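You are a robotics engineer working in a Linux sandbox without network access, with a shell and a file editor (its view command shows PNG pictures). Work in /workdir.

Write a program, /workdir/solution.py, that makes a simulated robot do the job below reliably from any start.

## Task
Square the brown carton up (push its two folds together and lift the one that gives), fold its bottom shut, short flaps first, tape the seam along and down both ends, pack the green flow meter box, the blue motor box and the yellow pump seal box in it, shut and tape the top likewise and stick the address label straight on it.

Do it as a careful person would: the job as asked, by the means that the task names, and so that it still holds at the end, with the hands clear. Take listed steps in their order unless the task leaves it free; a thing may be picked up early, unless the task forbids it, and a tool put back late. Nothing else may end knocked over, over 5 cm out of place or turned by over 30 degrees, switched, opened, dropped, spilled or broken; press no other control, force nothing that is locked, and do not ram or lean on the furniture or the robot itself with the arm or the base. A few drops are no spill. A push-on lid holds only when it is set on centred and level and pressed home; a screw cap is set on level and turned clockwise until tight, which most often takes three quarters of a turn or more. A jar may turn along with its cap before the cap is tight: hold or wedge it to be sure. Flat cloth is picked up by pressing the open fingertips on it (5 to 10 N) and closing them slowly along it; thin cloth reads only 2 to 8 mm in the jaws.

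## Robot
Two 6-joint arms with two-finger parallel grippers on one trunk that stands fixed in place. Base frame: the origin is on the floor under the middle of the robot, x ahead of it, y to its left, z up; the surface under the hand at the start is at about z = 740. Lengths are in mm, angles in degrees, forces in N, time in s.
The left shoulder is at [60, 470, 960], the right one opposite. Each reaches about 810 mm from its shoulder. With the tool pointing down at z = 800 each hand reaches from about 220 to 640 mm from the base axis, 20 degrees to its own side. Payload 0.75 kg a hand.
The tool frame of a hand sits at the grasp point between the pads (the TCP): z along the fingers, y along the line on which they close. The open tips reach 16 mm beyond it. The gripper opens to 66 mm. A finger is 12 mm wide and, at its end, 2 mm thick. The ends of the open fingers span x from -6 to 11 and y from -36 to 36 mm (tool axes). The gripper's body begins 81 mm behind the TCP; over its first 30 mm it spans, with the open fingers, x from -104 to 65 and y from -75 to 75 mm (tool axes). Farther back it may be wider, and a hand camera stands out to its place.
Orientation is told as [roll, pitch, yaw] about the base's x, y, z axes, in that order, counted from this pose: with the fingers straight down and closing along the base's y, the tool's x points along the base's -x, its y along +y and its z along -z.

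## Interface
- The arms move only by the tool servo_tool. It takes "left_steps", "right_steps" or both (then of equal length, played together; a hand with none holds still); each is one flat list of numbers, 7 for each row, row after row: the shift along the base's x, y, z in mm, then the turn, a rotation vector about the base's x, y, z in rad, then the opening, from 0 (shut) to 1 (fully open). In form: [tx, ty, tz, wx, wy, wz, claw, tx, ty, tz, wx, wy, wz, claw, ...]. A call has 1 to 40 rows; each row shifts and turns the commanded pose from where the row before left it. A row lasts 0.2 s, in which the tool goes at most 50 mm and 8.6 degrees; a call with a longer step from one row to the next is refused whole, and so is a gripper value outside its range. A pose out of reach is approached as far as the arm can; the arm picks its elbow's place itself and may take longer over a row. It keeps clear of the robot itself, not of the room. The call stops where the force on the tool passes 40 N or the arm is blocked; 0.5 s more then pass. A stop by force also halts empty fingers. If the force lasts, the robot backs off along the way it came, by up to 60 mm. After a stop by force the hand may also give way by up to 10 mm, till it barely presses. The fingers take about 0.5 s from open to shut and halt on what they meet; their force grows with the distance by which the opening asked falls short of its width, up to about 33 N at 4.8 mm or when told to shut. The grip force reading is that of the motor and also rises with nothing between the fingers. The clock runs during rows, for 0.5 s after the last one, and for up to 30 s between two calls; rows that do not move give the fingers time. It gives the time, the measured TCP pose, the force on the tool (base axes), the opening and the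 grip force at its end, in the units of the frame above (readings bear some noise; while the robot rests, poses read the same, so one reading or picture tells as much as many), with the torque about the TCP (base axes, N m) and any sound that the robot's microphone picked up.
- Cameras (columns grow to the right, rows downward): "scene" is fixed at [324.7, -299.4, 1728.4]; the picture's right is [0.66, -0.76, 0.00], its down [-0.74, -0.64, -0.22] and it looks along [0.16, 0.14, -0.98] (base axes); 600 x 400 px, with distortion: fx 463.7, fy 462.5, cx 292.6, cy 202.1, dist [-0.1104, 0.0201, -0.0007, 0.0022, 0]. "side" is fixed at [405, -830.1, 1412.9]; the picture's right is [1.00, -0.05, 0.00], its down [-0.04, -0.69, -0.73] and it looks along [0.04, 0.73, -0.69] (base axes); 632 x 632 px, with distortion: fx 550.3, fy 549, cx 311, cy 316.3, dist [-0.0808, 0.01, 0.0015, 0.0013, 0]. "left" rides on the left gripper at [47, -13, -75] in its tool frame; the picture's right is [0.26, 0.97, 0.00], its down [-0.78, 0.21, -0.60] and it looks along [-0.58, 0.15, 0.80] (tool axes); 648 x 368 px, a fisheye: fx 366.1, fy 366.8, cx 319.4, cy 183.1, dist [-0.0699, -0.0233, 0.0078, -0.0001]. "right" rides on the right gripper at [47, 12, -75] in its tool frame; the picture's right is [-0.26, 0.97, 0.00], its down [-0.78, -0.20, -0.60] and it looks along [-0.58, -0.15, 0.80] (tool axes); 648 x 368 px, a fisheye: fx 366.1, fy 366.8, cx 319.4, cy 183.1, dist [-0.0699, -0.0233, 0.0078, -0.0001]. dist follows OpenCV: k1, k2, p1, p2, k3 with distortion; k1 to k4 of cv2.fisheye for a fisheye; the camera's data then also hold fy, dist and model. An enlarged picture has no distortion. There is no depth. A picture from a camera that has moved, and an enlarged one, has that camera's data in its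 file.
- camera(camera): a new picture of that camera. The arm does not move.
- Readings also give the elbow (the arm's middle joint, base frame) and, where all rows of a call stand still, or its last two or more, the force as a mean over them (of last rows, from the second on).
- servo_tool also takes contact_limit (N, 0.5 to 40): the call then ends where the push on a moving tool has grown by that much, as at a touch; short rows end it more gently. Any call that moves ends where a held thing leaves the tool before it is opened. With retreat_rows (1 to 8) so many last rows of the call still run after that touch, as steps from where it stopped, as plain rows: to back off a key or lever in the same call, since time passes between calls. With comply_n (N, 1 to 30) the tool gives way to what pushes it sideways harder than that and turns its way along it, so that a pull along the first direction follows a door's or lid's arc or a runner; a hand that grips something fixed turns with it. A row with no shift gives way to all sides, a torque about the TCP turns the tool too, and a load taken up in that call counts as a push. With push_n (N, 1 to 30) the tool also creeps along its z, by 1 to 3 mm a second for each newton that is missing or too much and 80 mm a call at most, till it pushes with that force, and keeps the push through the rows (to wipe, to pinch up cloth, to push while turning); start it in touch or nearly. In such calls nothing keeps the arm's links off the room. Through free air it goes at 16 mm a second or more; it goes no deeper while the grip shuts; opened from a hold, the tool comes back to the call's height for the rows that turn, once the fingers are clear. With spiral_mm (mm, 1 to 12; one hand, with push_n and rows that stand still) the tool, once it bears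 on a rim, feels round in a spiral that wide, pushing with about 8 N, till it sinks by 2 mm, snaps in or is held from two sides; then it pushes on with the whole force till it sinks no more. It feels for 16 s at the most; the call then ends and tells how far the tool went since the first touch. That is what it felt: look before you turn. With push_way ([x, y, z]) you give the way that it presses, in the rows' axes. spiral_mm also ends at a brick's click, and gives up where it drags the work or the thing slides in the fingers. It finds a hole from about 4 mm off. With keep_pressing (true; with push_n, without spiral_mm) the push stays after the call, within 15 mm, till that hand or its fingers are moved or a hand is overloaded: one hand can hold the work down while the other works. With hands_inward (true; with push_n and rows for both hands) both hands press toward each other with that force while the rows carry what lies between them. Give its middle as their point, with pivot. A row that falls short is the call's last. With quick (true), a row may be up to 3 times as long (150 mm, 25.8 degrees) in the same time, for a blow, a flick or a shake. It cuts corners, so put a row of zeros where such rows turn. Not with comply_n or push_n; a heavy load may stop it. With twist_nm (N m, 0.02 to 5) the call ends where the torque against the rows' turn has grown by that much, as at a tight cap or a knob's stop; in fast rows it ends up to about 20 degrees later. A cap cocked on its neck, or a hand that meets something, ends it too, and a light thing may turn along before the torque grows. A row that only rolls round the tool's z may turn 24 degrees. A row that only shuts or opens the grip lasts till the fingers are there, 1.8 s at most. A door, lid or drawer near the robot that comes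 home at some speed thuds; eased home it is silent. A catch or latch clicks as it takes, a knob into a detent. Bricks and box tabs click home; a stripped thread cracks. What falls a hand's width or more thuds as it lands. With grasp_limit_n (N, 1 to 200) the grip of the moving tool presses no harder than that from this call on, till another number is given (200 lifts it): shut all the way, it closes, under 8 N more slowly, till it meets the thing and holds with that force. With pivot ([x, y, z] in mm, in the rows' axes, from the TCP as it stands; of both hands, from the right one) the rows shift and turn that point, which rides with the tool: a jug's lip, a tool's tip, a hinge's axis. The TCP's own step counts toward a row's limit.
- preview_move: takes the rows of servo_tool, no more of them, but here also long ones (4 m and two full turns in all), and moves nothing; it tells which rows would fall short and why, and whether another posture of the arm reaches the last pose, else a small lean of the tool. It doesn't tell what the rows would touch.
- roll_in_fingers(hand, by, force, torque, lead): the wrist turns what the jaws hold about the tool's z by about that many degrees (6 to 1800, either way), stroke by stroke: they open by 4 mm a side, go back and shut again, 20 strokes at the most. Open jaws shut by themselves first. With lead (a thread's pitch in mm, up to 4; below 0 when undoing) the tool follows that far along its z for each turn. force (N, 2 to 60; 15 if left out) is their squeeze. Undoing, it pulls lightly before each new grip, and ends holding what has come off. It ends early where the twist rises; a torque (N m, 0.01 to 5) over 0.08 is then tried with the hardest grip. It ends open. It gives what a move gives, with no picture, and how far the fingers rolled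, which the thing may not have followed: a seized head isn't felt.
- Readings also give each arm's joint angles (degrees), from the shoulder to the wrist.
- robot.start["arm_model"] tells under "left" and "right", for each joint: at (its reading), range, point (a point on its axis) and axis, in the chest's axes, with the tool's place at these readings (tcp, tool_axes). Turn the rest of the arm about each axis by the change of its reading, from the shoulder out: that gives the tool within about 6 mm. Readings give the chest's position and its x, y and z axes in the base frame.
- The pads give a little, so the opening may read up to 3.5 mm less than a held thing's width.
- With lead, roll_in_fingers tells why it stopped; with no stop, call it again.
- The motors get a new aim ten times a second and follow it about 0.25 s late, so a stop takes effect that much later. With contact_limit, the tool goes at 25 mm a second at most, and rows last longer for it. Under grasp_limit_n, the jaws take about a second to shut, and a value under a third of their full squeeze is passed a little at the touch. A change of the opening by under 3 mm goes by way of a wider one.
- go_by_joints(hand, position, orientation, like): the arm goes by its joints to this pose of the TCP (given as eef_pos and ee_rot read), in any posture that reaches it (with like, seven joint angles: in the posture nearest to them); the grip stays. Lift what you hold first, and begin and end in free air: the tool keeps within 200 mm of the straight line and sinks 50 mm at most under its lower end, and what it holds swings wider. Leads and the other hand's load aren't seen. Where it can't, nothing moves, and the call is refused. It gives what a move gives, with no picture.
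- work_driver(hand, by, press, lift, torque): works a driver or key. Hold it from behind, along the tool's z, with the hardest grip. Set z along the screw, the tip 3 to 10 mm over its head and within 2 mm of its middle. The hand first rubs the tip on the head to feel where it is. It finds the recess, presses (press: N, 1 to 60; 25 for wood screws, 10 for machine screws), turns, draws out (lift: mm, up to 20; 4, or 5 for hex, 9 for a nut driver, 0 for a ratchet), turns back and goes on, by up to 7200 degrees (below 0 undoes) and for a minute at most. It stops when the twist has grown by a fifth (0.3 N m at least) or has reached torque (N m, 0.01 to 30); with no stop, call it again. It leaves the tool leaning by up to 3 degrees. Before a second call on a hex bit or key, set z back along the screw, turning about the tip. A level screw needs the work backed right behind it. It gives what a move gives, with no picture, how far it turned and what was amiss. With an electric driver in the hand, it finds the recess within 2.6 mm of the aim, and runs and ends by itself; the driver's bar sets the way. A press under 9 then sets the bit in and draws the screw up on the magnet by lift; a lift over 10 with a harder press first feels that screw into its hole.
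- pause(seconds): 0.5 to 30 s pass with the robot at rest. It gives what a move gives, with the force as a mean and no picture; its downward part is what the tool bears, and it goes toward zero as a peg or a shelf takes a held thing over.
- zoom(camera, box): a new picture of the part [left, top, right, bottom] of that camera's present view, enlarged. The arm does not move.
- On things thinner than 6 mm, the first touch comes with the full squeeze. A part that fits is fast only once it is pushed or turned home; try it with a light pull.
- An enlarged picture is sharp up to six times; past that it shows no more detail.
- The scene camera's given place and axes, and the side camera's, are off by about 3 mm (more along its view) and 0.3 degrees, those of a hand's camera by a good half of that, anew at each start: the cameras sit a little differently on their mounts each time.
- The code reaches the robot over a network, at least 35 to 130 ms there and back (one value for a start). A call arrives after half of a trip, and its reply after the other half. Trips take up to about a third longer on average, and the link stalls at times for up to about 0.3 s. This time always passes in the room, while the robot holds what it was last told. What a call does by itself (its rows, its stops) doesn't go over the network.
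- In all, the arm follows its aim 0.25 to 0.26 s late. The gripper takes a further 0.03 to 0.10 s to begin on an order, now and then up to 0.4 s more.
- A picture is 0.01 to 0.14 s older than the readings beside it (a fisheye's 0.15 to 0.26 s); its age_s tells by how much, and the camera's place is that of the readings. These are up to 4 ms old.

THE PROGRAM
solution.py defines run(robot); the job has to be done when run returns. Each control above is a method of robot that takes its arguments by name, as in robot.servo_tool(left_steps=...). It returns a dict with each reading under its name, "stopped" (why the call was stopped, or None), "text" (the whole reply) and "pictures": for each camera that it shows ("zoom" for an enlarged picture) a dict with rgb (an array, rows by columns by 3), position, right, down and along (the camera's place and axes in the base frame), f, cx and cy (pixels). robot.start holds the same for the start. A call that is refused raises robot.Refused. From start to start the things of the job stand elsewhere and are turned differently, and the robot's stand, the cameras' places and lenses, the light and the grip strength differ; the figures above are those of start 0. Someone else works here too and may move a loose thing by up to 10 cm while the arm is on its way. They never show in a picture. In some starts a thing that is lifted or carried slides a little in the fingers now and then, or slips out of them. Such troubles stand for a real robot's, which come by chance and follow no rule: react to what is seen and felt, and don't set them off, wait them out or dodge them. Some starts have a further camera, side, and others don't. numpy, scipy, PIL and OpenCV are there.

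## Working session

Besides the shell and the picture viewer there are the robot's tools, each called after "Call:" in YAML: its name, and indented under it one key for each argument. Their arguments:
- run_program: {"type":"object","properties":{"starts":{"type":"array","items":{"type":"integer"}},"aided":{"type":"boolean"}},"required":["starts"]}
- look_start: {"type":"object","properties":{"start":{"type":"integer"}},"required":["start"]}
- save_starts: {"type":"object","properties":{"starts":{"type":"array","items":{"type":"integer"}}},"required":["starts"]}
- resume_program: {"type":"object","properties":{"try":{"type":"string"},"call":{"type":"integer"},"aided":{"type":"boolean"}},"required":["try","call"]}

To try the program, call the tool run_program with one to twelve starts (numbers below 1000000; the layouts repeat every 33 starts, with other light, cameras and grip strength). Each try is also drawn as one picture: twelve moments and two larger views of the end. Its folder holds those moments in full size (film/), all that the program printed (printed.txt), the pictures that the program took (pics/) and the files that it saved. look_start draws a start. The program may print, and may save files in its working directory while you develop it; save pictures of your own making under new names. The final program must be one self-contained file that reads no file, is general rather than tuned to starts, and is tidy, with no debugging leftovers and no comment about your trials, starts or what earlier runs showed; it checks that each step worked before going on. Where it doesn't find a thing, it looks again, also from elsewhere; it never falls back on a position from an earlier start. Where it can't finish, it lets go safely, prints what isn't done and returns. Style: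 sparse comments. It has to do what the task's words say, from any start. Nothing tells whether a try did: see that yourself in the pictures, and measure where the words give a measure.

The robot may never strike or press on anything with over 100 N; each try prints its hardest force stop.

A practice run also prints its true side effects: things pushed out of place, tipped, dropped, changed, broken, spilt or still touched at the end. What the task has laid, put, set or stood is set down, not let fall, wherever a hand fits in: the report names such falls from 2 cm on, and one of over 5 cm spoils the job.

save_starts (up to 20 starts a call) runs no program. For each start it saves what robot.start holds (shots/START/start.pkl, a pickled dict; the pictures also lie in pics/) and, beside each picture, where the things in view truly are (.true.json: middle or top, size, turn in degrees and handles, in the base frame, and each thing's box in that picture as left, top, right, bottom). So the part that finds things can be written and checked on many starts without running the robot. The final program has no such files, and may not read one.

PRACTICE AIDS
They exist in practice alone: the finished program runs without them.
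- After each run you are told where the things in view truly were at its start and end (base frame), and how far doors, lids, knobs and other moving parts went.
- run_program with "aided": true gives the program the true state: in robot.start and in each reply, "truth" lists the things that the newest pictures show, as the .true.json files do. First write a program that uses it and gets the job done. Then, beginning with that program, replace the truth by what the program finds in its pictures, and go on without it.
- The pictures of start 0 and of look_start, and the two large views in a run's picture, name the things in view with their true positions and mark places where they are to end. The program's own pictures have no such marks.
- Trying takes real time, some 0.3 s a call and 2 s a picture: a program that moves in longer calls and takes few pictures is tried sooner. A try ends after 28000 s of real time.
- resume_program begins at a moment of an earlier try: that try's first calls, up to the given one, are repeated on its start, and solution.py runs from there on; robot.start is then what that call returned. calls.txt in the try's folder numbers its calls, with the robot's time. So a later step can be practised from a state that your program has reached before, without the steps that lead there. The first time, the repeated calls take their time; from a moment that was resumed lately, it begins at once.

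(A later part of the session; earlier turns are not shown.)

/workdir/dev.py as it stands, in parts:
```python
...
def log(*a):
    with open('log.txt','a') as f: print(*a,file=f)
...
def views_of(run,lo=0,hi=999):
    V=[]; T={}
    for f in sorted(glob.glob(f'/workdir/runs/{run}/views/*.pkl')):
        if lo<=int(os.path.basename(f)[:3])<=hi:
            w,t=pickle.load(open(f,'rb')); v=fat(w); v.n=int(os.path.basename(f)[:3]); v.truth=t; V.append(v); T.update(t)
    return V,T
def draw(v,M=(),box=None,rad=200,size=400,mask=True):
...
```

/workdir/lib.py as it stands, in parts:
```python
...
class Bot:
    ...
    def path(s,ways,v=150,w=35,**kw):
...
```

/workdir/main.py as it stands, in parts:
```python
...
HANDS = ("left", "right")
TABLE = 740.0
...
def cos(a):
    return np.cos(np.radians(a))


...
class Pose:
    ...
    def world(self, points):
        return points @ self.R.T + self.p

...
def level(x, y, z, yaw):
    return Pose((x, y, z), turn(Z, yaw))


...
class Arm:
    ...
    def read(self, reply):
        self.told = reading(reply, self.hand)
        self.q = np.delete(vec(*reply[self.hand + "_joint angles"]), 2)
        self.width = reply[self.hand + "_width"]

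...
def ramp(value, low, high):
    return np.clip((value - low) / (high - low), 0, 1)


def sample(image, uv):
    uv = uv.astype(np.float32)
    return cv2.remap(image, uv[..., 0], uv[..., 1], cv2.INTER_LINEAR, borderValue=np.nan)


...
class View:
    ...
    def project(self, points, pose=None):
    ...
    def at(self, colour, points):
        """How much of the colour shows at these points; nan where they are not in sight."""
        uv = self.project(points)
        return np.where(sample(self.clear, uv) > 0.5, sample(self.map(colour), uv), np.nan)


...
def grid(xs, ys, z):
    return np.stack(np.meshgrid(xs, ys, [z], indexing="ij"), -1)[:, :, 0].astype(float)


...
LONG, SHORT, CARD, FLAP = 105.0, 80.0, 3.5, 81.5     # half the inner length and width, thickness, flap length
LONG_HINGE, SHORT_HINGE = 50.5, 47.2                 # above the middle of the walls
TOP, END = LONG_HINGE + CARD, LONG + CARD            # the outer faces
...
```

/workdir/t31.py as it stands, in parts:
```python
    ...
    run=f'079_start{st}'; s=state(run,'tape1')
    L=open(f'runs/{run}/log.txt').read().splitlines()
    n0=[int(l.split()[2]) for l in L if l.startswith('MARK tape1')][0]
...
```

```bash
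cd /workdir; cat t41.py t46.py; ./py t41.py 080 081 | cut -c1-210; ./py t46.py 080 081 | cut -c1-150
```

```text
import re,glob,sys
for f in sorted(sum((glob.glob(f'runs/{r}_start*/log.txt') for r in sys.argv[1:]),[])):
    cur=None; stage=''
    for L in open(f):
        if L.startswith('MARK'): stage=L.split()[1]
        m=re.search(r'G (-?\d+) (-?\d+) (-?\d+) (-?\d+) (-?\d+) est (-?\d+) (-?\d+) (-?\d+) (-?\d+) (-?\d+)',L)
        if ' roll:' in L:
            cur=cur or []
            h=re.search('heard: (.*)',L); h=''.join(w.strip()[0] for w in h[1].split(',')) if h else ''
            cur.append(f"[{m[2]}/{m[7]} w{m[3]} t{m[5]} {h}]" if m else '[?]')
        elif cur is not None and 'rips' in L: cur.append(L.split()[1])
        elif cur is not None and 'heard' in L: cur.append(''.join(w.strip()[0] for w in re.search('heard: (.*)',L)[1].split(',')))
        elif cur is not None and ('stuck' in L or 'TROUBLE' in L): print(f[5:16].replace('start','').rstrip('/l'),stage,*cur); cur=None
import re,glob,sys
rows=[]
for f in sorted(sum((glob.glob(f'runs/{r}_start*/log.txt') for r in sys.argv[1:]),[])):
    R=[]
    for L in open(f):
        m=re.search(r' roll:\d+ R \S+ \S+ \S+ e (\S+) (\S+) (\S+) r\d+ w(\d+) f(\d+) F (\S+) (\S+) (\S+).*G (-?\d+) (-?\d+) (-?\d+) (-?\d+) (-?\d+) est (-?\d+) (-?\d+) (-?\d+) (-?\d+) (-?\d+)(.*)',L)
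        if m and m[8]=='-6' and 10<int(m[9])<70: rows.append((int(m[3]),f[5:16].replace('start','').rstrip('/l'),m[10],m[13],m[19].count('rip')))
rows.sort()
print(' | '.join(f'{e} v{v} t{t} r{r}' for e,n,v,t,r in rows))
080_0 shut1 [5/1 w-4 t-3 rr] r 3 [-2/-4 w11 t-1 rr] [-5/-1 w10 t-2 r] 9 [-13/-4 w-56 t2 rr] 2 s
080_0 shut2 [7/2 w-1 t-3 rsrr] 0 [-1/-6 w11 t-1 rr] [1/-3 w4 t-2 r] 9 [-4/-3 w-53 t2 rr] 2 sr s
080_0 shut2 [7/4 w-0 t-2 rsrr] 0 [-2/-3 w11 t-1 rr] [-7/-6 w-5 t-0 ] 8 [0/18 w5 t1 r] 1 s
080_13 shut1 [2/3 w-3 t-1 rr] 2 [-7/-3 w11 t1 rr] [-8/-0 w10 t-1 r] 9 [-12/-2 w-57 t2 rr] 2 s
080_13 shut2 [-4/0 w-6 t1 rsrr] 0 [-11/-3 w11 t3 r] [-11/-3 w11 t1 ] 0 s [-13/-4 w-61 t3 ] 0
080_13 shut2 [1/1 w-3 t-1 rsrr] 0 [-3/-2 w11 t-0 rr] [-2/-1 w11 t-1 r] 9 [-2/-3 w-61 t1 rrsr] 0 s
080_17 shut1 [9/2 w-9 t-1 rr] 2 [3/-2 w10 t-0 rr] [-1/-2 w11 t-1 r] 9 [-3/-3 w-64 t1 r] 1 s
080_17 shut1 [10/2 w-5 t-1 rr] 2 [6/-1 w10 t-1 rr] [3/-2 w11 t-2 r] 9 [-1/-4 w-65 t1 rr] 2 s
080_17 shut2 [1/-1 w-6 t0 rsrr] 0 [-0/-3 w10 t1 rr] [-0/-3 w10 t-0 r] 9 [-1/-4 w-61 t2 rrsr] 0 s
080_17 shut2 [7/2 w-6 t-1 rsrr] 0 [6/1 w11 t-0 rrr] [5/-0 w11 t-1 r] 9 [3/-2 w-64 t2 ] 0 s
080_2 shut1 [10/6 w3 t-2 rr] 2 [2/-3 w11 t-0 rr] [-1/-3 w-4 t-1 ] 8 [-3/-1 w-52 t2 rr] 2 s
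080_2 shut2 [-1/-2 w-8 t-1 rsrr] r 0 [-2/-2 w10 t-1 rr] [-0/1 w11 t-1 r] 9 [-3/-3 w-60 t2 rrsr] 0 s
080_2 shut2 [6/4 w3 t-2 rsrr] 0 [-7/-5 w11 t1 rr] [-8/-6 w-4 t-1 ] 7 [-7/-3 w-54 t2 rr] 2 s
080_20 shut1 [5/1 w-7 t-1 rr] r 3 [1/-3 w10 t-1 rr] [0/-1 w11 t-1 r] 9 [2/-3 w-61 t1 rr] 2 s
080_20 shut2 [3/2 w-2 t-1 rsrr] 0 [-1/-3 w10 t-0 rr] [4/2 w10 t-2 r] 9 [-0/-1 w-57 t1 rrsr] 0 s
080_20 shut2 [2/1 w-2 t-0 rsrr] 0 [-2/-4 w10 t0 rr] [4/1 w10 t-2 r] 9 [-0/-3 w-58 t2 rrsr] 0 s
080_23 shut1 [3/4 w-0 t-0 rr] 2 [-2/-3 w10 t1 rr] [-3/2 w11 t-0 r] 9 [1/-2 w-54 t2 rr] 2 s
080_23 shut2 [7/8 w6 t-1 rsrr] 0 [-4/-4 w10 t1 rr] [1/-2 w3 t-0 ] 9 [9/18 w5 t1 r] 1 s
080_23 shut2 [3/1 w-2 t-1 rsrr] 0 [-0/-3 w10 t-0 rr] [-1/-2 w-3 t-1 ] 8 [-0/-1 w-54 t2 rrsr] 0 s
080_28 shut1 [6/-1 w-11 t-0 rr] 2 [6/-3 w11 t-1 rr] [1/-3 w10 t-1 r] 8 r [-2/-5 w-66 t1 rr] 3 s
080_4 shut1 [-3/1 w-8 t-0 rr] 2 [-9/-3 w10 t0 rr] [-5/0 w11 t-1 r] 9 [-13/-3 w-61 t2 r] 1 s
080_4 shut1 [-4/-5 w-133 t-0 ] 0 [-22/-25 w-119 t2 ] [?] [?]
080_6 shut1 [5/3 w-4 t-0 rr] 2 [-0/-2 w11 t0 rr] [-3/-1 w10 t-1 r] 9 [-5/-3 w-63 t2 r] 1 s
080_6 shut1 [5/2 w-7 t-0 rr] 2 [1/-3 w11 t1 rrr] [-2/-2 w10 t-1 r] 10 [-2/-2 w-62 t1 r] 1 s
080_6 shut2 [-1/0 w-5 t-1 rsrr] 0 [-9/-4 w11 t1 rr] [-5/-3 w10 t-1 r] 9 [-5/-3 w-61 t1 rsr] 0 s
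080_6 shut2 [-1/1 w-6 t0 rsrr] 0 [-7/-2 w11 t2 rr] [-6/-3 w10 t-1 r] 8 [-5/-3 w-63 t2 rsr] 0 s
080_8 shut1 [4/0 w-4 t-1 r] 1 [-0/-4 w10 t-0 rr] [-7/-5 w11 t-1 r] 9 [-10/-7 w-66 t2 r] 1 s
080_8 shut1 [9/3 w-6 t-1 rr] 2 [4/-1 w10 t-0 rr] [-3/-2 w10 t-0 r] 9 [-6/-4 w-64 t2 r] 1 s
080_8 shut2 [3/3 w-4 t0 rsr] 0 [-2/-0 w11 t1 rr] [-3/-2 w11 t-1 r] 9 [-5/-3 w-62 t2 rsr] 0 s
080_8 shut2 [1/2 w-5 t0 rsr] 0 [-5/-3 w10 t1 rr] [-3/-3 w10 t-1 r] 8 [-6/-4 w-63 t2 rsr] 0 s
080_9 shut1 [4/1 w-9 t-0 rr] 2 [-1/-3 w10 t0 rr] [-4/-4 w10 t-1 r] 9 [-12/-4 w-63 t2 rr] 2 s
080_9 shut2 [3/2 w-6 t0 rsrr] 0 [-4/-4 w11 t1 rr] [-2/-3 w10 t-1 r] 9 [-6/-3 w-61 t3 rrsr] 0 s
080_9 shut2 [3/0 w-6 t1 rsrr] 0 [-4/-4 w11 t2 rr] [-2/-4 w11 t-1 r] 9 [-6/-5 w-61 t2 rrsr] 0 s
081_1 shut1 [7/4 w3 t-1 rr] [2] [3/-1 w11 t1 rr] [2/-1 w-3 t-0 r] [8] [0/1 w-51 t2 r] [1] s
081_1 shut2 [4/5 w3 t-0 rr] [2] [-4/-2 w10 t1 rr] [0/1 w10 t-0 r] [9] [-0/1 w-51 t2 rr] [2] s
081_10 shut1 [8/4 w5 t-3 rr] [2] [-1/-2 w11 t-0 rr] [-6/-2 w-5 t-1 r] [7] [-6/1 w-49 t1 rr] [2] s
081_10 shut1 [13/3 w7 t-2 rr] [2] [3/-5 w11 t0 r] [-3/-5 w-6 t-0 ] [1, [5/1 w-43 t1 rr] [2] s
081_10 shut1 [9/0 w-2 t-1 rr] [2] r [6/-1 w10 t0 rr] r [-3/-2 w-7 t0 ] [10] [2/1 w-51 t2 rr] [2] s
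081_11 shut1 [10/4 w9 t-1 rr] [2] [-2/-5 w11 t2 ] [-8/-7 w-2 t1 ] [0, [-5/-0 w-41 t2 r] [1] s
081_11 shut1 [12/7 w8 t-1 rr] [2] [3/-2 w11 t1 r] [-5/-5 w-4 t-0 ] [1, [-2/2 w-38 t2 r] [1] s
081_12 shut1 [3/1 w3 t-1 rr] [2] [-4/-3 w11 t2 rr] [-6/-3 w-1 t1 ] [7] [-3/1 w-44 t2 rr] [2] s
081_12 shut2 [1/3 w7 t0 rr] [2] [-8/-4 w11 t3 r] sr [-7/-6 w-1 t1 ] [1, [-5/0 w-44 t3 rr] [2] s
081_12 shut2 [6/4 w5 t-1 rr] [2] [-3/-3 w11 t2 rr] [-4/-5 w-5 t1 ] [7] [3/1 w-44 t2 rr] [2] s
081_14 shut1 [5/4 w7 t-1 rr] [2] [-2/-4 w10 t1 ] [-3/-2 w2 t-0 ] [0, [2/3 w-44 t1 rr] [2] s
081_14 shut1 [11/4 w6 t-2 rr] [2] [-0/-5 w11 t1 r] [-6/-7 w-3 t0 ] [1, [3/1 w-41 t2 r] [1] s
081_14 shut1 [7/0 w0 t-1 rr] [2] [1/-5 w10 t1 ] [-6/-6 w-3 t0 ] [0, [-0/-1 w-43 t2 rr] [2] s
081_15 shut1 [11/4 w3 t-2 rr] [2] [3/-1 w11 t0 rr] [-2/-2 w-7 t-0 ] [9] [1/1 w-49 t1 rr] [2] s
081_15 shut2 [6/4 w7 t-1 rr] [2] [-0/-3 w11 t0 rr] r [-2/-6 w-5 t-1 ] [9] [4/3 w-46 t1 rr] [2] s
081_18 shut1 [9/6 w9 t-1 rr] [2] [-2/-4 w11 t1 r] [-5/-5 w-4 t-0 ] [1, [2/2 w-42 t1 rr] [2] s
081_18 shut1 [16/4 w6 t-3 rr] [2] [7/-4 w11 t-0 r] [-2/-7 w-5 t-1 ] [7] [3/-0 w-46 t1 rr] [2] s
081_18 shut2 [8/4 w8 t-1 rr] [2] [-2/-4 w11 t1 ] [-3/-5 w-1 t-1 ] [0, [4/3 w-45 t1 rr] [2] s
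081_18 shut2 [5/3 w9 t-1 rr] [2] [-5/-7 w11 t1 r] [-10/-8 w-2 t0 ] [1, [-2/-0 w-43 t2 rr] [2] s
081_18 shut2 [5/5 w9 t-0 rr] [2] [-4/-6 w11 t1 r] [-9/-7 w-2 t-0 ] [1, [-1/1 w-43 t1 rr] [2] s
081_19 shut1 [3/-0 w0 t0 rr] [2] [-1/-2 w11 t1 rr] [-1/1 w10 t-0 r] [8] [0/0 w-53 t2 rr] [2] s
081_19 shut2 [10/6 w6 t-2 rr] [2] [-0/-4 w11 t1 rr] [3/-3 w-2 t-1 ] [7] [11/2 w-49 t1 rr] [2] s
081_3 shut1 [?] [0] [0] [?] [0] [0] [?] [0] [0] [?] [0]
081_5 shut1 [11/7 w4 t-2 rr] [2] [1/-2 w11 t1 ] sr [-4/-4 w-5 t0 ] [0, [5/3 w-45 t1 rr] [2] s
081_5 shut1 [11/3 w5 t-2 rr] [2] [2/-5 w11 t1 ] [-3/-7 w-4 t0 ] [0, [5/1 w-43 t1 rr] [2] s
081_5 shut1 [9/4 w5 t-1 rr] [2] [2/-4 w11 t1 ] sr [-3/-7 w-5 t0 ] [0, [3/0 w-44 t1 rr] [2] s
081_7 shut1 [7/7 w10 t-1 rr] [2] [-4/-4 w11 t1 ] [-9/-6 w-3 t1 ] [0, [-2/1 w-47 t2 rr] [2] s
081_7 shut1 [2/1 w0 t0 rr] [2] [-5/-3 w11 t2 rr] [-9/-3 w-3 t1 r] [8] [-6/0 w-50 t2 rr] [2] s
-10 v-0 t1 r1 | -9 v-5 t1 r1 | -8 v-2 t2 r0 | -8 v3 t1 r1 | -8 v-2 t1 r0 | -8 v-2 t1 r1 | -8 v2 t1 r0 | -7 v-0 t1 r2 | -7 v-3 t2 r2 | -7 v-2 t1 r0 | -
```

```bash
cd /workdir; grep -n "TROUBLE\|STOP" runs/08[01]_start*/log.txt | cut -c1-230 | sed 's/runs\///; s/_start/_/; s/\/log.txt//' | head -50
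```

```text
080_17:452:#620 1005s put_gun:1807 R 475 -603 824 e -1 1 6 r1 w0 f4 | c 388 -128 792 y-31 t90 rt=90 STOP stopped in row 14 (right hand): the held thing left the tool; the commanded pose is now the measured one he
080_17:453:TROUBLE Slipped('a thing slipped out of the fingers') tape:1889 return_gun:1903 put_gun:1807 send:824
080_2:193:#278 445s put_gun:1810 R 406 -596 764 e 1 1 6 r1 w22 f4 F 0 0 -2 | c 397 -128 871 y150 t90 lw=90 STOP stopped in row 4 (right hand): the force on the tool changed by as much as was asked; the commanded 
080_23:407:#557 917s lay_strip:1834 R 525 -196 1062 e -85 -354 -200 r136 w0 f3 | c 397 -132 792 y-29 t90 bt=90 rt=90 STOP stopped in row 1 (right hand): the held thing left the tool; the commanded pose is now the
080_23:408:TROUBLE Slipped('a thing slipped out of the fingers') tape:1896 lay_strip:69 lay_strip:1834 send:824
080_28:178:#258 400s put_gun:1810 R 483 -617 764 e 0 0 6 r1 w22 f6 F 0 0 -2 | C 434 -58 871 y148 lw=90 STOP stopped in row 4 (right hand): the force on the tool changed by as much as was asked; the commanded pose
080_28:240:#343 504s put:1105 R 429 -113 983 e -124 245 75 r79 w0 f23 | c 386 -128 792 y-32 t90 bb=90 bt=-24 fb=90 ft=-30 lb=90 lw=90 STOP stopped in row 9 (right hand): the held thing left the tool; the commande
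080_28:244:TROUBLE Trouble('the left hand has no free way to [ 506.  134. 1076.]') pack_all:2032 pack:1184 carry:1125 see_box:948
080_30:214:TROUBLE Trouble('the flaps do not stay folded') shut:1671
080_4:258:#370 582s roll:1824 R 226 -29 1096 e 81 -60 -14 r17 w0 f6 F -1 1 -6 | c 308 -83 871 y155 t90 bb=90 fb=90 lb=91 lw=90 rb=91 STOP stopped in row 25 (right hand): the held thing left the tool; the commande
080_4:259:TROUBLE Slipped('a thing slipped out of the fingers') tape:1896 lay_strip:69 lay_strip:1849 roll:1824
080_4:262:TROUBLE Trouble('the right hand has no free way to [ 318. -590. 1044.]') tape:1889 return_gun:1904 rest:827 route:809
080_4:263:TROUBLE Trouble('the right hand has no free way to [ 318. -590. 1044.]') tape:1889 return_gun:1904 rest:827 route:809
081_1:34:#83 108s put:1107 L 438 129 801 e -42 -118 2 r63 w0 f3 | c 417 -250 746 y-79 t0 lw=2 STOP stopped in row 2 (left hand): the held thing left the tool; the commanded pose is now the measured one
081_1:400:#550 833s start_strip:1860 R 523 -190 1062 e -116 -424 -202 r139 w0 f4 | c 384 -117 792 y-31 t90 STOP stopped in row 2 (right hand): the held thing left the tool; the commanded pose is now the measured 
081_1:401:TROUBLE Slipped('a thing slipped out of the fingers') tape:1934 lay_strip:78 lay_strip:1881 start_strip:1860
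081_10:320:TROUBLE Trouble('the tape does not hold the flaps') tape:1935
081_10:329:TROUBLE Trouble('the tape does not hold the flaps') tape:1935
081_14:273:#368 627s put_gun:1836 R 450 -575 764 e 3 -0 11 r1 w22 f4 F 0 0 -2 | c 373 -140 871 y149 t90 bb=90 lb=90 lw=90 STOP stopped in row 4 (right hand): the force on the tool changed by as much as was asked;
081_14:279:TROUBLE Trouble('the tape does not hold the flaps') tape:1935
081_14:288:TROUBLE Trouble('the tape does not hold the flaps') tape:1935
081_14:297:TROUBLE Trouble('the tape does not hold the flaps') tape:1935
081_14:306:TROUBLE Trouble('the tape does not hold the flaps') tape:1935
081_14:315:TROUBLE Trouble('the tape does not hold the flaps') tape:1935
081_16:10:TROUBLE Trouble('cannot find the carton') survey:2082 search:873
081_16:19:TROUBLE Trouble('cannot find the carton') survey:2082 search:873
081_16:28:TROUBLE Trouble('cannot find the carton') survey:2082 search:873
081_16:37:TROUBLE Trouble('cannot find the carton') survey:2082 search:873
081_16:46:TROUBLE Trouble('cannot find the carton') survey:2082 search:873
081_18:558:TROUBLE Trouble('the tape does not hold the flaps') tape:1935
081_18:567:TROUBLE Trouble('the tape does not hold the flaps') tape:1935
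081_18:576:TROUBLE Trouble('the tape does not hold the flaps') tape:1935
081_18:585:TROUBLE Trouble('the tape does not hold the flaps') tape:1935
081_18:594:TROUBLE Trouble('the tape does not hold the flaps') tape:1935
081_19:480:TROUBLE Trouble('cannot find the label') stick_label:2060 take_label:1988 find_label:1974 search:873
081_19:491:TROUBLE Trouble('cannot find the label') stick_label:2060 take_label:1988 find_label:1974 search:873
081_19:502:TROUBLE Trouble('cannot find the label') stick_label:2060 take_label:1988 find_label:1974 search:873
081_19:513:TROUBLE Trouble('cannot find the label') stick_label:2060 take_label:1988 find_label:1974 search:873
081_19:524:TROUBLE Trouble('cannot find the label') stick_label:2060 take_label:1988 find_label:1974 search:873
081_3:193:TROUBLE Trouble('the tape does not stick') tape:1934 lay_strip:78 lay_strip:1881 start_strip:1876
081_3:206:TROUBLE Trouble('cannot find the tape gun') tape:1927 return_gun:1943 find_gun:1754 search:873
081_3:215:TROUBLE Trouble('cannot find the tape gun') tape:1927 return_gun:1943 find_gun:1754 search:873
081_3:224:TROUBLE Trouble('cannot find the tape gun') tape:1927 return_gun:1943 find_gun:1754 search:873
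081_3:233:TROUBLE Trouble('cannot find the tape gun') tape:1927 return_gun:1943 find_gun:1754 search:873
081_5:277:TROUBLE Trouble('the tape does not hold the flaps') tape:1935
081_5:286:TROUBLE Trouble('the tape does not hold the flaps') tape:1935
081_5:295:TROUBLE Trouble('the tape does not hold the flaps') tape:1935
081_5:304:TROUBLE Trouble('the tape does not hold the flaps') tape:1935
081_5:313:TROUBLE Trouble('the tape does not hold the flaps') tape:1935
081_7:386:TROUBLE Trouble('the boxes do not get into the carton') pack_all:2115 pack:1195
```

```bash
cd /workdir; grep -n "see_gun" runs/081_start*/log.txt | awk '{print $1,$3}' | sed 's/runs\/081_start//; s/\/log.txt:[0-9]*://' | awk '{a[$1]=a[$1]" "$2} END{for(k in a)print k":"a[k]}'; grep -n " G " runs/080_start4/log.txt | sed -n 16,30p | cut -c1-200
```

```text
3#240: see_gun:67
3#242: see_gun:67
1: 7 7 11 -0 -6 0
3: -2 -5 -5 -5 -5 -5 -5 -5 -5
5: 3 -2 6 -1 -2 8 -1 -2 5
7: 5 5 7 -0 -3 2
10: -0 -3 2 2 -1 6 -1 -4 0
11: 11 11 12 29 29 29 14 21 29 29 29 -1 30 11 20
12: 6 -2 5 1 -0 5 -1 -2 5
14: -2 -2 5 2 0 10 0 -1 6
15: 2 -3 4 -0 -3 2
18: 8 1 9 7 3 9 9 2 9 7 2 10 7 4 10
19: -2 -2 1 -3 -5 -0
219:#322 486s lay_strip:1856 R 170 -0 1042 e 2 -1 2 r1 w22 f10 | c 376 -133 871 y148 t90 ft=3 G -146 2 -37 42 -1 est -140 1 -28 46 -0 
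220:#323 488s lay_strip:1856 R 153 11 1054 e -0 -2 3 r2 w22 f14 | c 376 -133 871 y148 t90 ft=3 G -167 -0 -24 42 -1 est -161 -0 -15 46 -0 
221:#324 489s lay_strip:1856 R 136 21 1066 e 1 -3 5 r1 w22 f14 | c 376 -133 871 y148 t90 ft=3 G -187 -2 -11 41 -0 est -180 -0 -2 46 -0 
222:#325 490s lay_strip:1856 R 119 32 1078 e 1 -3 5 r1 w22 f15 | c 376 -133 871 y148 t90 ft=3 G -206 0 2 42 -1 est -200 0 10 46 -0  heard: snap
223:#326 492s lay_strip:1859 L 465 3 1000 e 5 1 -1 r1 w20 f6 | R 201 -20 1186 e 3 0 2 r1 w22 f8 | c 376 -133 871 y148 t90 ft=2 G -154 2 87 26 -1 est -145 3 93 31 -0 
225:#327 497s return_gun:1902 L 318 590 1044 e -2 2 1 r1 w20 f8 | c 376 -133 871 y148 t90 G -155 4 88 26 -1 est -146 4 95 31 -1 
242:#353 548s lay_strip:1834 R 505 -208 1140 e -2 2 -1 r0 w22 f15 | c 376 -133 871 y148 t90 G 154 -4 29 13 0 est 153 2 29 13 -0 
243:#354 554s approach:1581 L 340 -91 1017 e 0 -2 2 r0 w66 f17 | c 376 -133 871 y148 t90 ft=2 G 155 -4 30 13 0 est 153 2 30 13 -0 
244:  fit approach 0.84 1503 378 -134 -32 1 91 88 90 87 0.0s | c 376 -133 871 y148 t90 ft=2 G 155 -4 30 13 0 est 153 2 30 13 -0
245:#358 556s lay_strip:1837 L 332 -104 997 e 2 2 -1 r0 w66 f5 | R 507 -207 1129 e 1 -1 1 r0 w22 f17 | c 376 -133 871 y148 t90 ft=2 G 151 2 20 10 -1 est 150 0 21 11 -0 
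246:#359 556s lay_strip:1837 L 332 -104 997 e -1 -0 1 r0 w66 f10 | c 376 -133 871 y148 t90 G 151 2 20 10 -1 est 150 0 21 11 -0 
247:#360 558s lay_strip:1838 L 332 -104 942 e -6 -0 0 r1 w50 f20 F 0 0 -11 | c 374 -138 871 y148 t90 bt=2 G 152 6 19 11 -1 est 151 1 21 11 -0 
248:#362 560s lay_strip:1840 R 498 -202 1050 e 0 2 4 r0 w23 f13 | c 374 -138 871 y148 t90 bt=3 G 121 3 -173 3 -0 est 136 3 -53 10 -0 
249:#363 561s lay_strip:1840 R 498 -202 1050 e -1 1 4 r1 w23 f12 | c 374 -138 871 y148 t90 bt=3 G 121 3 -173 3 -1 est 136 2 -54 10 -1 
250:#364 562s lay_strip:1840 R 498 -202 1050 e 2 1 3 r1 w23 f10 | c 374 -138 871 y148 t90 bt=3 G 120 2 -173 2 -0 est 137 4 -54 10 -1 
```

```bash
cd /workdir; cat > t50.py <<'E'
from dev import *
ims=[]
for run in sys.argv[1:]:
    L=open(f'runs/{run}/log.txt').read().split('\n'); n=0; k=0
    for l in L:
        if l.startswith('#'): n=int(l.split()[0][1:])
        if l.startswith('  taped False') and k<1:
            k+=1
            V,T=views_of(run,n+1,n+6)
            for v in V[-2:]:
                if v.name in HANDS: continue
                c=v.est['carton']
                im=draw(v,[],c(0,0,TOP),150,400,False); cv2.putText(im,f'{run} {v.n}',(5,20),0,.6,(0,0,255),2); ims.append(im)
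cv2.imwrite('v/a.png',np.vstack([np.hstack((ims+[ims[0]*0]*4)[i:i+4]) for i in range(0,len(ims),4)]))
E
./py t50.py 081_start10 081_start5 081_start14 081_start18; grep -n "taped\|stuck" runs/081_start{10,5,14,18}/log.txt | cut -c10-60 | tr '\n' ' '
```

```text
start10/log.txt:214:  stuck True start10/log.txt:225:  taped False start10/log.txt:261:  stuck False start10/log.txt:271:  taped False start10/log.txt:308:  stuck True start10/log.txt:319:  taped False start10/log.txt:322:  taped False start10/log.txt:324:  taped False start10/log.txt:326:  taped False start10/log.txt:328:  taped False start10/log.txt:331:  taped False start5/log.txt:178:  stuck False start5/log.txt:222:  stuck False start5/log.txt:232:  taped False start5/log.txt:266:  stuck False start5/log.txt:276:  taped False start5/log.txt:279:  taped False start5/log.txt:281:  taped False start5/log.txt:283:  taped False start5/log.txt:285:  taped False start5/log.txt:288:  taped False start5/log.txt:290:  taped False start5/log.txt:292:  taped False start5/log.txt:294:  taped False start5/log.txt:297:  taped False start5/log.txt:299:  taped False start5/log.txt:301:  taped False start5/log.txt:303:  taped False start5/log.txt:306:  taped False start5/log.txt:308:  taped False start5/log.txt:310:  taped False start5/log.txt:312:  taped False start14/log.txt:179:  stuck False start14/log.txt:222:  stuck False start14/log.txt:232:  taped False start14/log.txt:267:  stuck False start14/log.txt:278:  taped False start14/log.txt:281:  taped False start14/log.txt:283:  taped False start14/log.txt:285:  taped False start14/log.txt:287:  taped False start14/log.txt:290:  taped False start14/log.txt:292:  taped False start14/log.txt:294:  taped False start14/log.txt:296:  taped False start14/log.txt:299:  taped False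 start14/log.txt:301:  taped False start14/log.txt:303:  taped False start14/log.txt:305:  taped False start14/log.txt:308:  taped False start14/log.txt:310:  taped False start14/log.txt:312:  taped False start14/log.txt:314:  taped False start18/log.txt:197:  stuck False start18/log.txt:241:  stuck True start18/log.txt:251:  taped True start18/log.txt:254:  taped True start18/log.txt:272:  taped False start18/log.txt:449:  stuck False start18/log.txt:493:  stuck False start18/log.txt:512:  taped False start18/log.txt:547:  stuck False start18/log.txt:557:  taped False start18/log.txt:560:  taped False start18/log.txt:562:  taped False start18/log.txt:564:  taped False start18/log.txt:566:  taped False start18/log.txt:569:  taped False start18/log.txt:571:  taped False start18/log.txt:573:  taped False start18/log.txt:575:  taped False start18/log.txt:578:  taped False start18/log.txt:580:  taped False start18/log.txt:582:  taped False start18/log.txt:584:  taped False start18/log.txt:587:  taped False start18/log.txt:589:  taped False start18/log.txt:591:  taped False start18/log.txt:593:  taped False 
```

View /workdir/v/a.png

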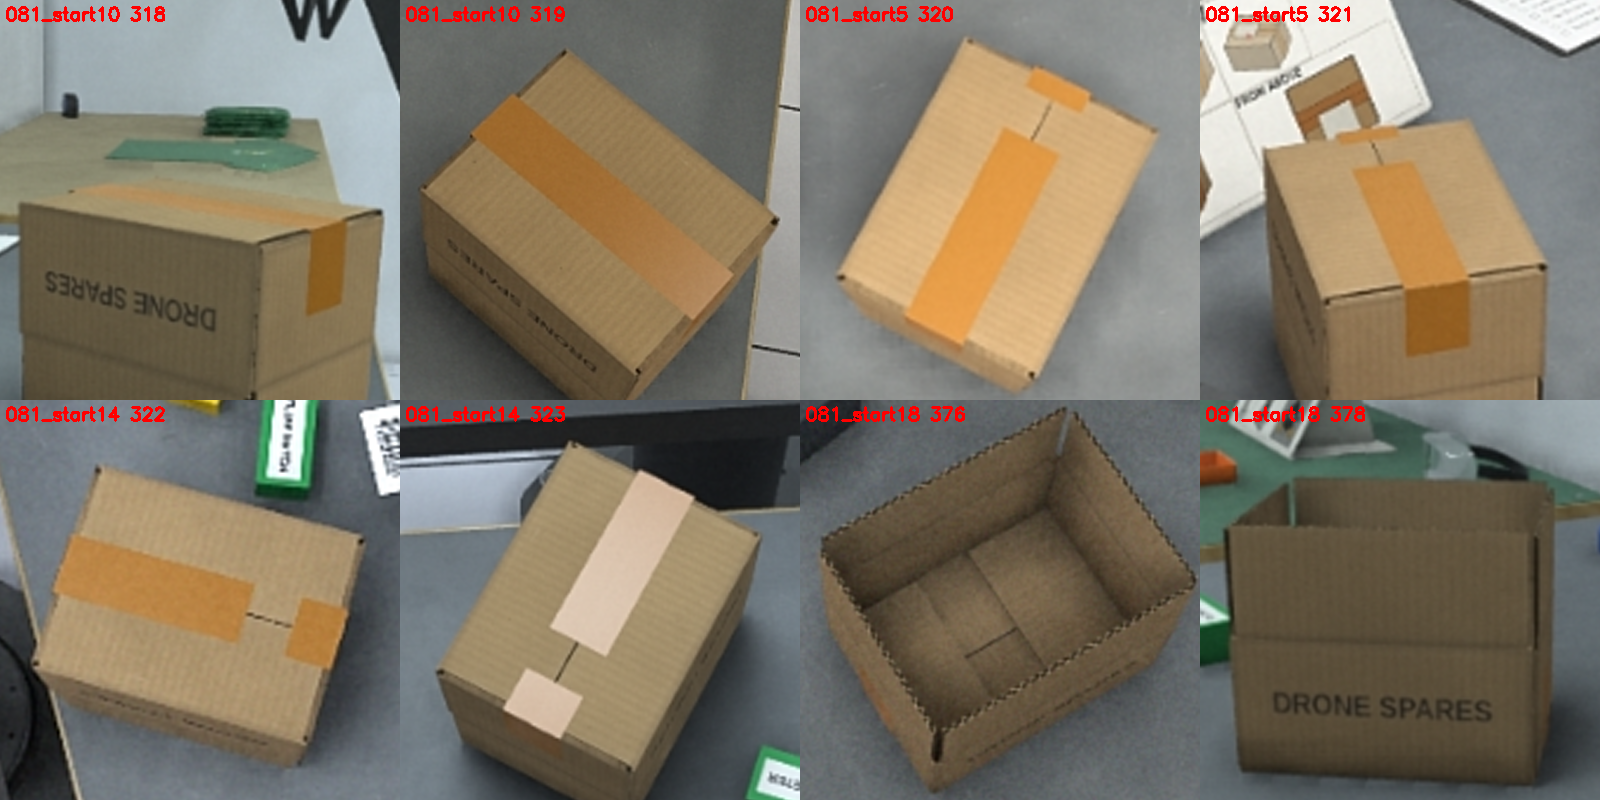

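```bash
cd /workdir; cat > t51.py <<'E'
from dev import *
def score(views,box,glare):
    strip, card = (box.world(grid(np.arange(-100, 101, 4), (-v, v), TOP)) for v in (7, 55))
    shown = np.zeros(strip.shape[:2]); old=shown.copy()
    for view in views:
        red=(view.strength*cos(view.hue)).astype(np.float32)
        a,b=(np.where(sample(view.clear,view.project(p))>.5,sample(red,view.project(p)),np.nan) for p in (strip,card))
        la,lb=(sample(view.light,view.project(p)) for p in (strip,card))
        s=(a-np.nanmedian(b))/0.2+np.maximum(np.log(la/np.nanmedian(lb)),0)/0.3*glare
        shown=np.fmax(shown,s)
        old=np.fmax(old,np.maximum(view.at("tape", strip), ramp(la/np.nanmedian(lb), 1.1, 1.25) * glare))
    return np.sort(shown,0)[4].min(), np.sort(old,0)[4].min(), np.median(shown)
import warnings; warnings.simplefilter('ignore')
for f in sorted(glob.glob('runs/08[01]_start*/log.txt')):
    run=f.split('/')[1]; n=0; out=[]; stage=''; last=None
    files=sorted(glob.glob(f'runs/{run}/views/*.pkl')); nums=[int(os.path.basename(x)[:3]) for x in files]
    L=open(f).read().split('\n')
    for i,l in enumerate(L):
        if l.startswith('#'): n=int(l.split()[0][1:])
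        if l.startswith('MARK'): stage=l.split()[1]; n=int(l.split()[2])
        if l.startswith('  taped') and n!=last:
            last=n
            V,T=views_of(run,n+1,n+4); V=[v for v in V if v.name not in HANDS]
            V=list({v.name:v for v in V}.values())
            if not V: continue
            c=V[-1].est['carton']; up=c.p[2]<TABLE+2*LONG_HINGE
            box=level(*c.p[:2],TABLE+LONG_HINGE+FLAP,c.yaw) if stage=='tape1' else c
            out.append('%s:%s%s %.2f/%.2f/%.2f'%(stage[::4],l.split()[1][0],len(V),*score(V,box,not(up and stage=='tape1'))))
    print(run[1:].replace('start',''),' | '.join(out))
E
./py t51.py
```

```text
80_0 s1:T2 0.88/1.00/0.97 | t1:T2 0.88/1.00/0.96 | t1:F2 0.00/0.00/0.00 | s2:T2 0.85/1.00/0.95
80_13 s1:T2 0.97/1.00/1.00 | t1:T2 0.97/1.00/1.01 | t1:F2 0.00/0.00/0.00 | s2:T2 0.96/1.00/1.00
80_17 s1:T2 0.74/0.75/0.85 | t1:T2 0.74/0.77/0.85 | t1:F2 0.00/0.00/0.08 | s2:T2 0.88/0.99/0.96
80_2 s1:T2 0.90/1.00/0.98 | t1:T2 0.91/1.00/0.98 | t1:F2 0.00/0.00/0.02 | s2:T2 0.88/1.00/0.97
80_20 s1:T2 0.81/1.00/0.94 | t1:T2 0.80/1.00/0.93 | t1:F2 0.00/0.00/0.00 | s2:T2 0.76/0.98/0.93
80_23 s1:T2 0.92/1.00/0.97 | t1:T2 0.92/1.00/0.98 | t1:F2 0.00/0.00/0.04 | s2:T2 0.94/1.00/0.99
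80_28 s1:T2 0.96/1.00/1.01 | t1:T2 0.97/1.00/1.01 | t1:F2 0.00/0.00/0.00
80_30 
80_4 
80_6 s1:T2 0.75/0.79/0.86 | t1:T2 0.76/0.78/0.86 | t1:F2 0.00/0.00/0.01 | s2:T2 0.86/1.00/0.90
80_8 s1:T2 0.91/1.00/0.99 | t1:T2 0.93/1.00/1.01 | t1:F2 0.31/0.00/0.35 | s2:T2 0.89/1.00/0.99
80_9 s1:T2 0.71/0.79/0.77 | t1:T2 0.69/0.74/0.77 | t1:F2 0.00/0.00/0.02 | s2:T2 0.75/0.88/0.84
81_1 s1:T2 0.95/1.00/1.00 | t1:T2 0.95/1.00/1.00 | t1:F2 0.00/0.00/0.01 | s2:T2 0.94/1.00/0.99
81_10 s1:F2 0.61/0.22/0.90 | s1:F2 0.62/0.27/0.88 | s1:F2 0.62/0.30/0.88
81_11 s1:F2 0.00/0.00/0.61
81_12 s1:T2 0.70/0.67/0.87 | t1:T2 0.68/0.68/0.86 | t1:F2 0.00/0.00/0.04 | s2:T2 0.61/0.37/0.82
81_14 s1:F2 0.00/0.00/0.91 | s1:F2 0.00/0.00/0.92
81_15 s1:T2 0.77/0.92/0.87 | t1:T2 0.76/0.90/0.87 | t1:F2 0.00/0.00/0.06 | s2:T2 0.72/0.77/0.82
81_16 
81_18 s1:T2 0.90/1.00/0.97 | t1:T2 0.93/1.00/1.00 | t1:F2 0.00/0.00/0.11 | s2:F2 0.06/0.00/0.98 | s2:F2 0.06/0.00/0.96
81_19 s1:T2 0.99/1.00/1.02 | t1:T2 0.98/1.00/1.02 | t1:F2 0.00/0.00/0.00 | s2:T2 0.99/1.00/1.03
81_3 
81_5 s1:F2 0.03/0.00/0.90 | s1:F2 0.02/0.00/0.91
81_7 s1:T2 0.82/0.94/0.93 | t1:T2 0.81/0.93/0.92 | t1:F2 0.00/0.00/0.17
```

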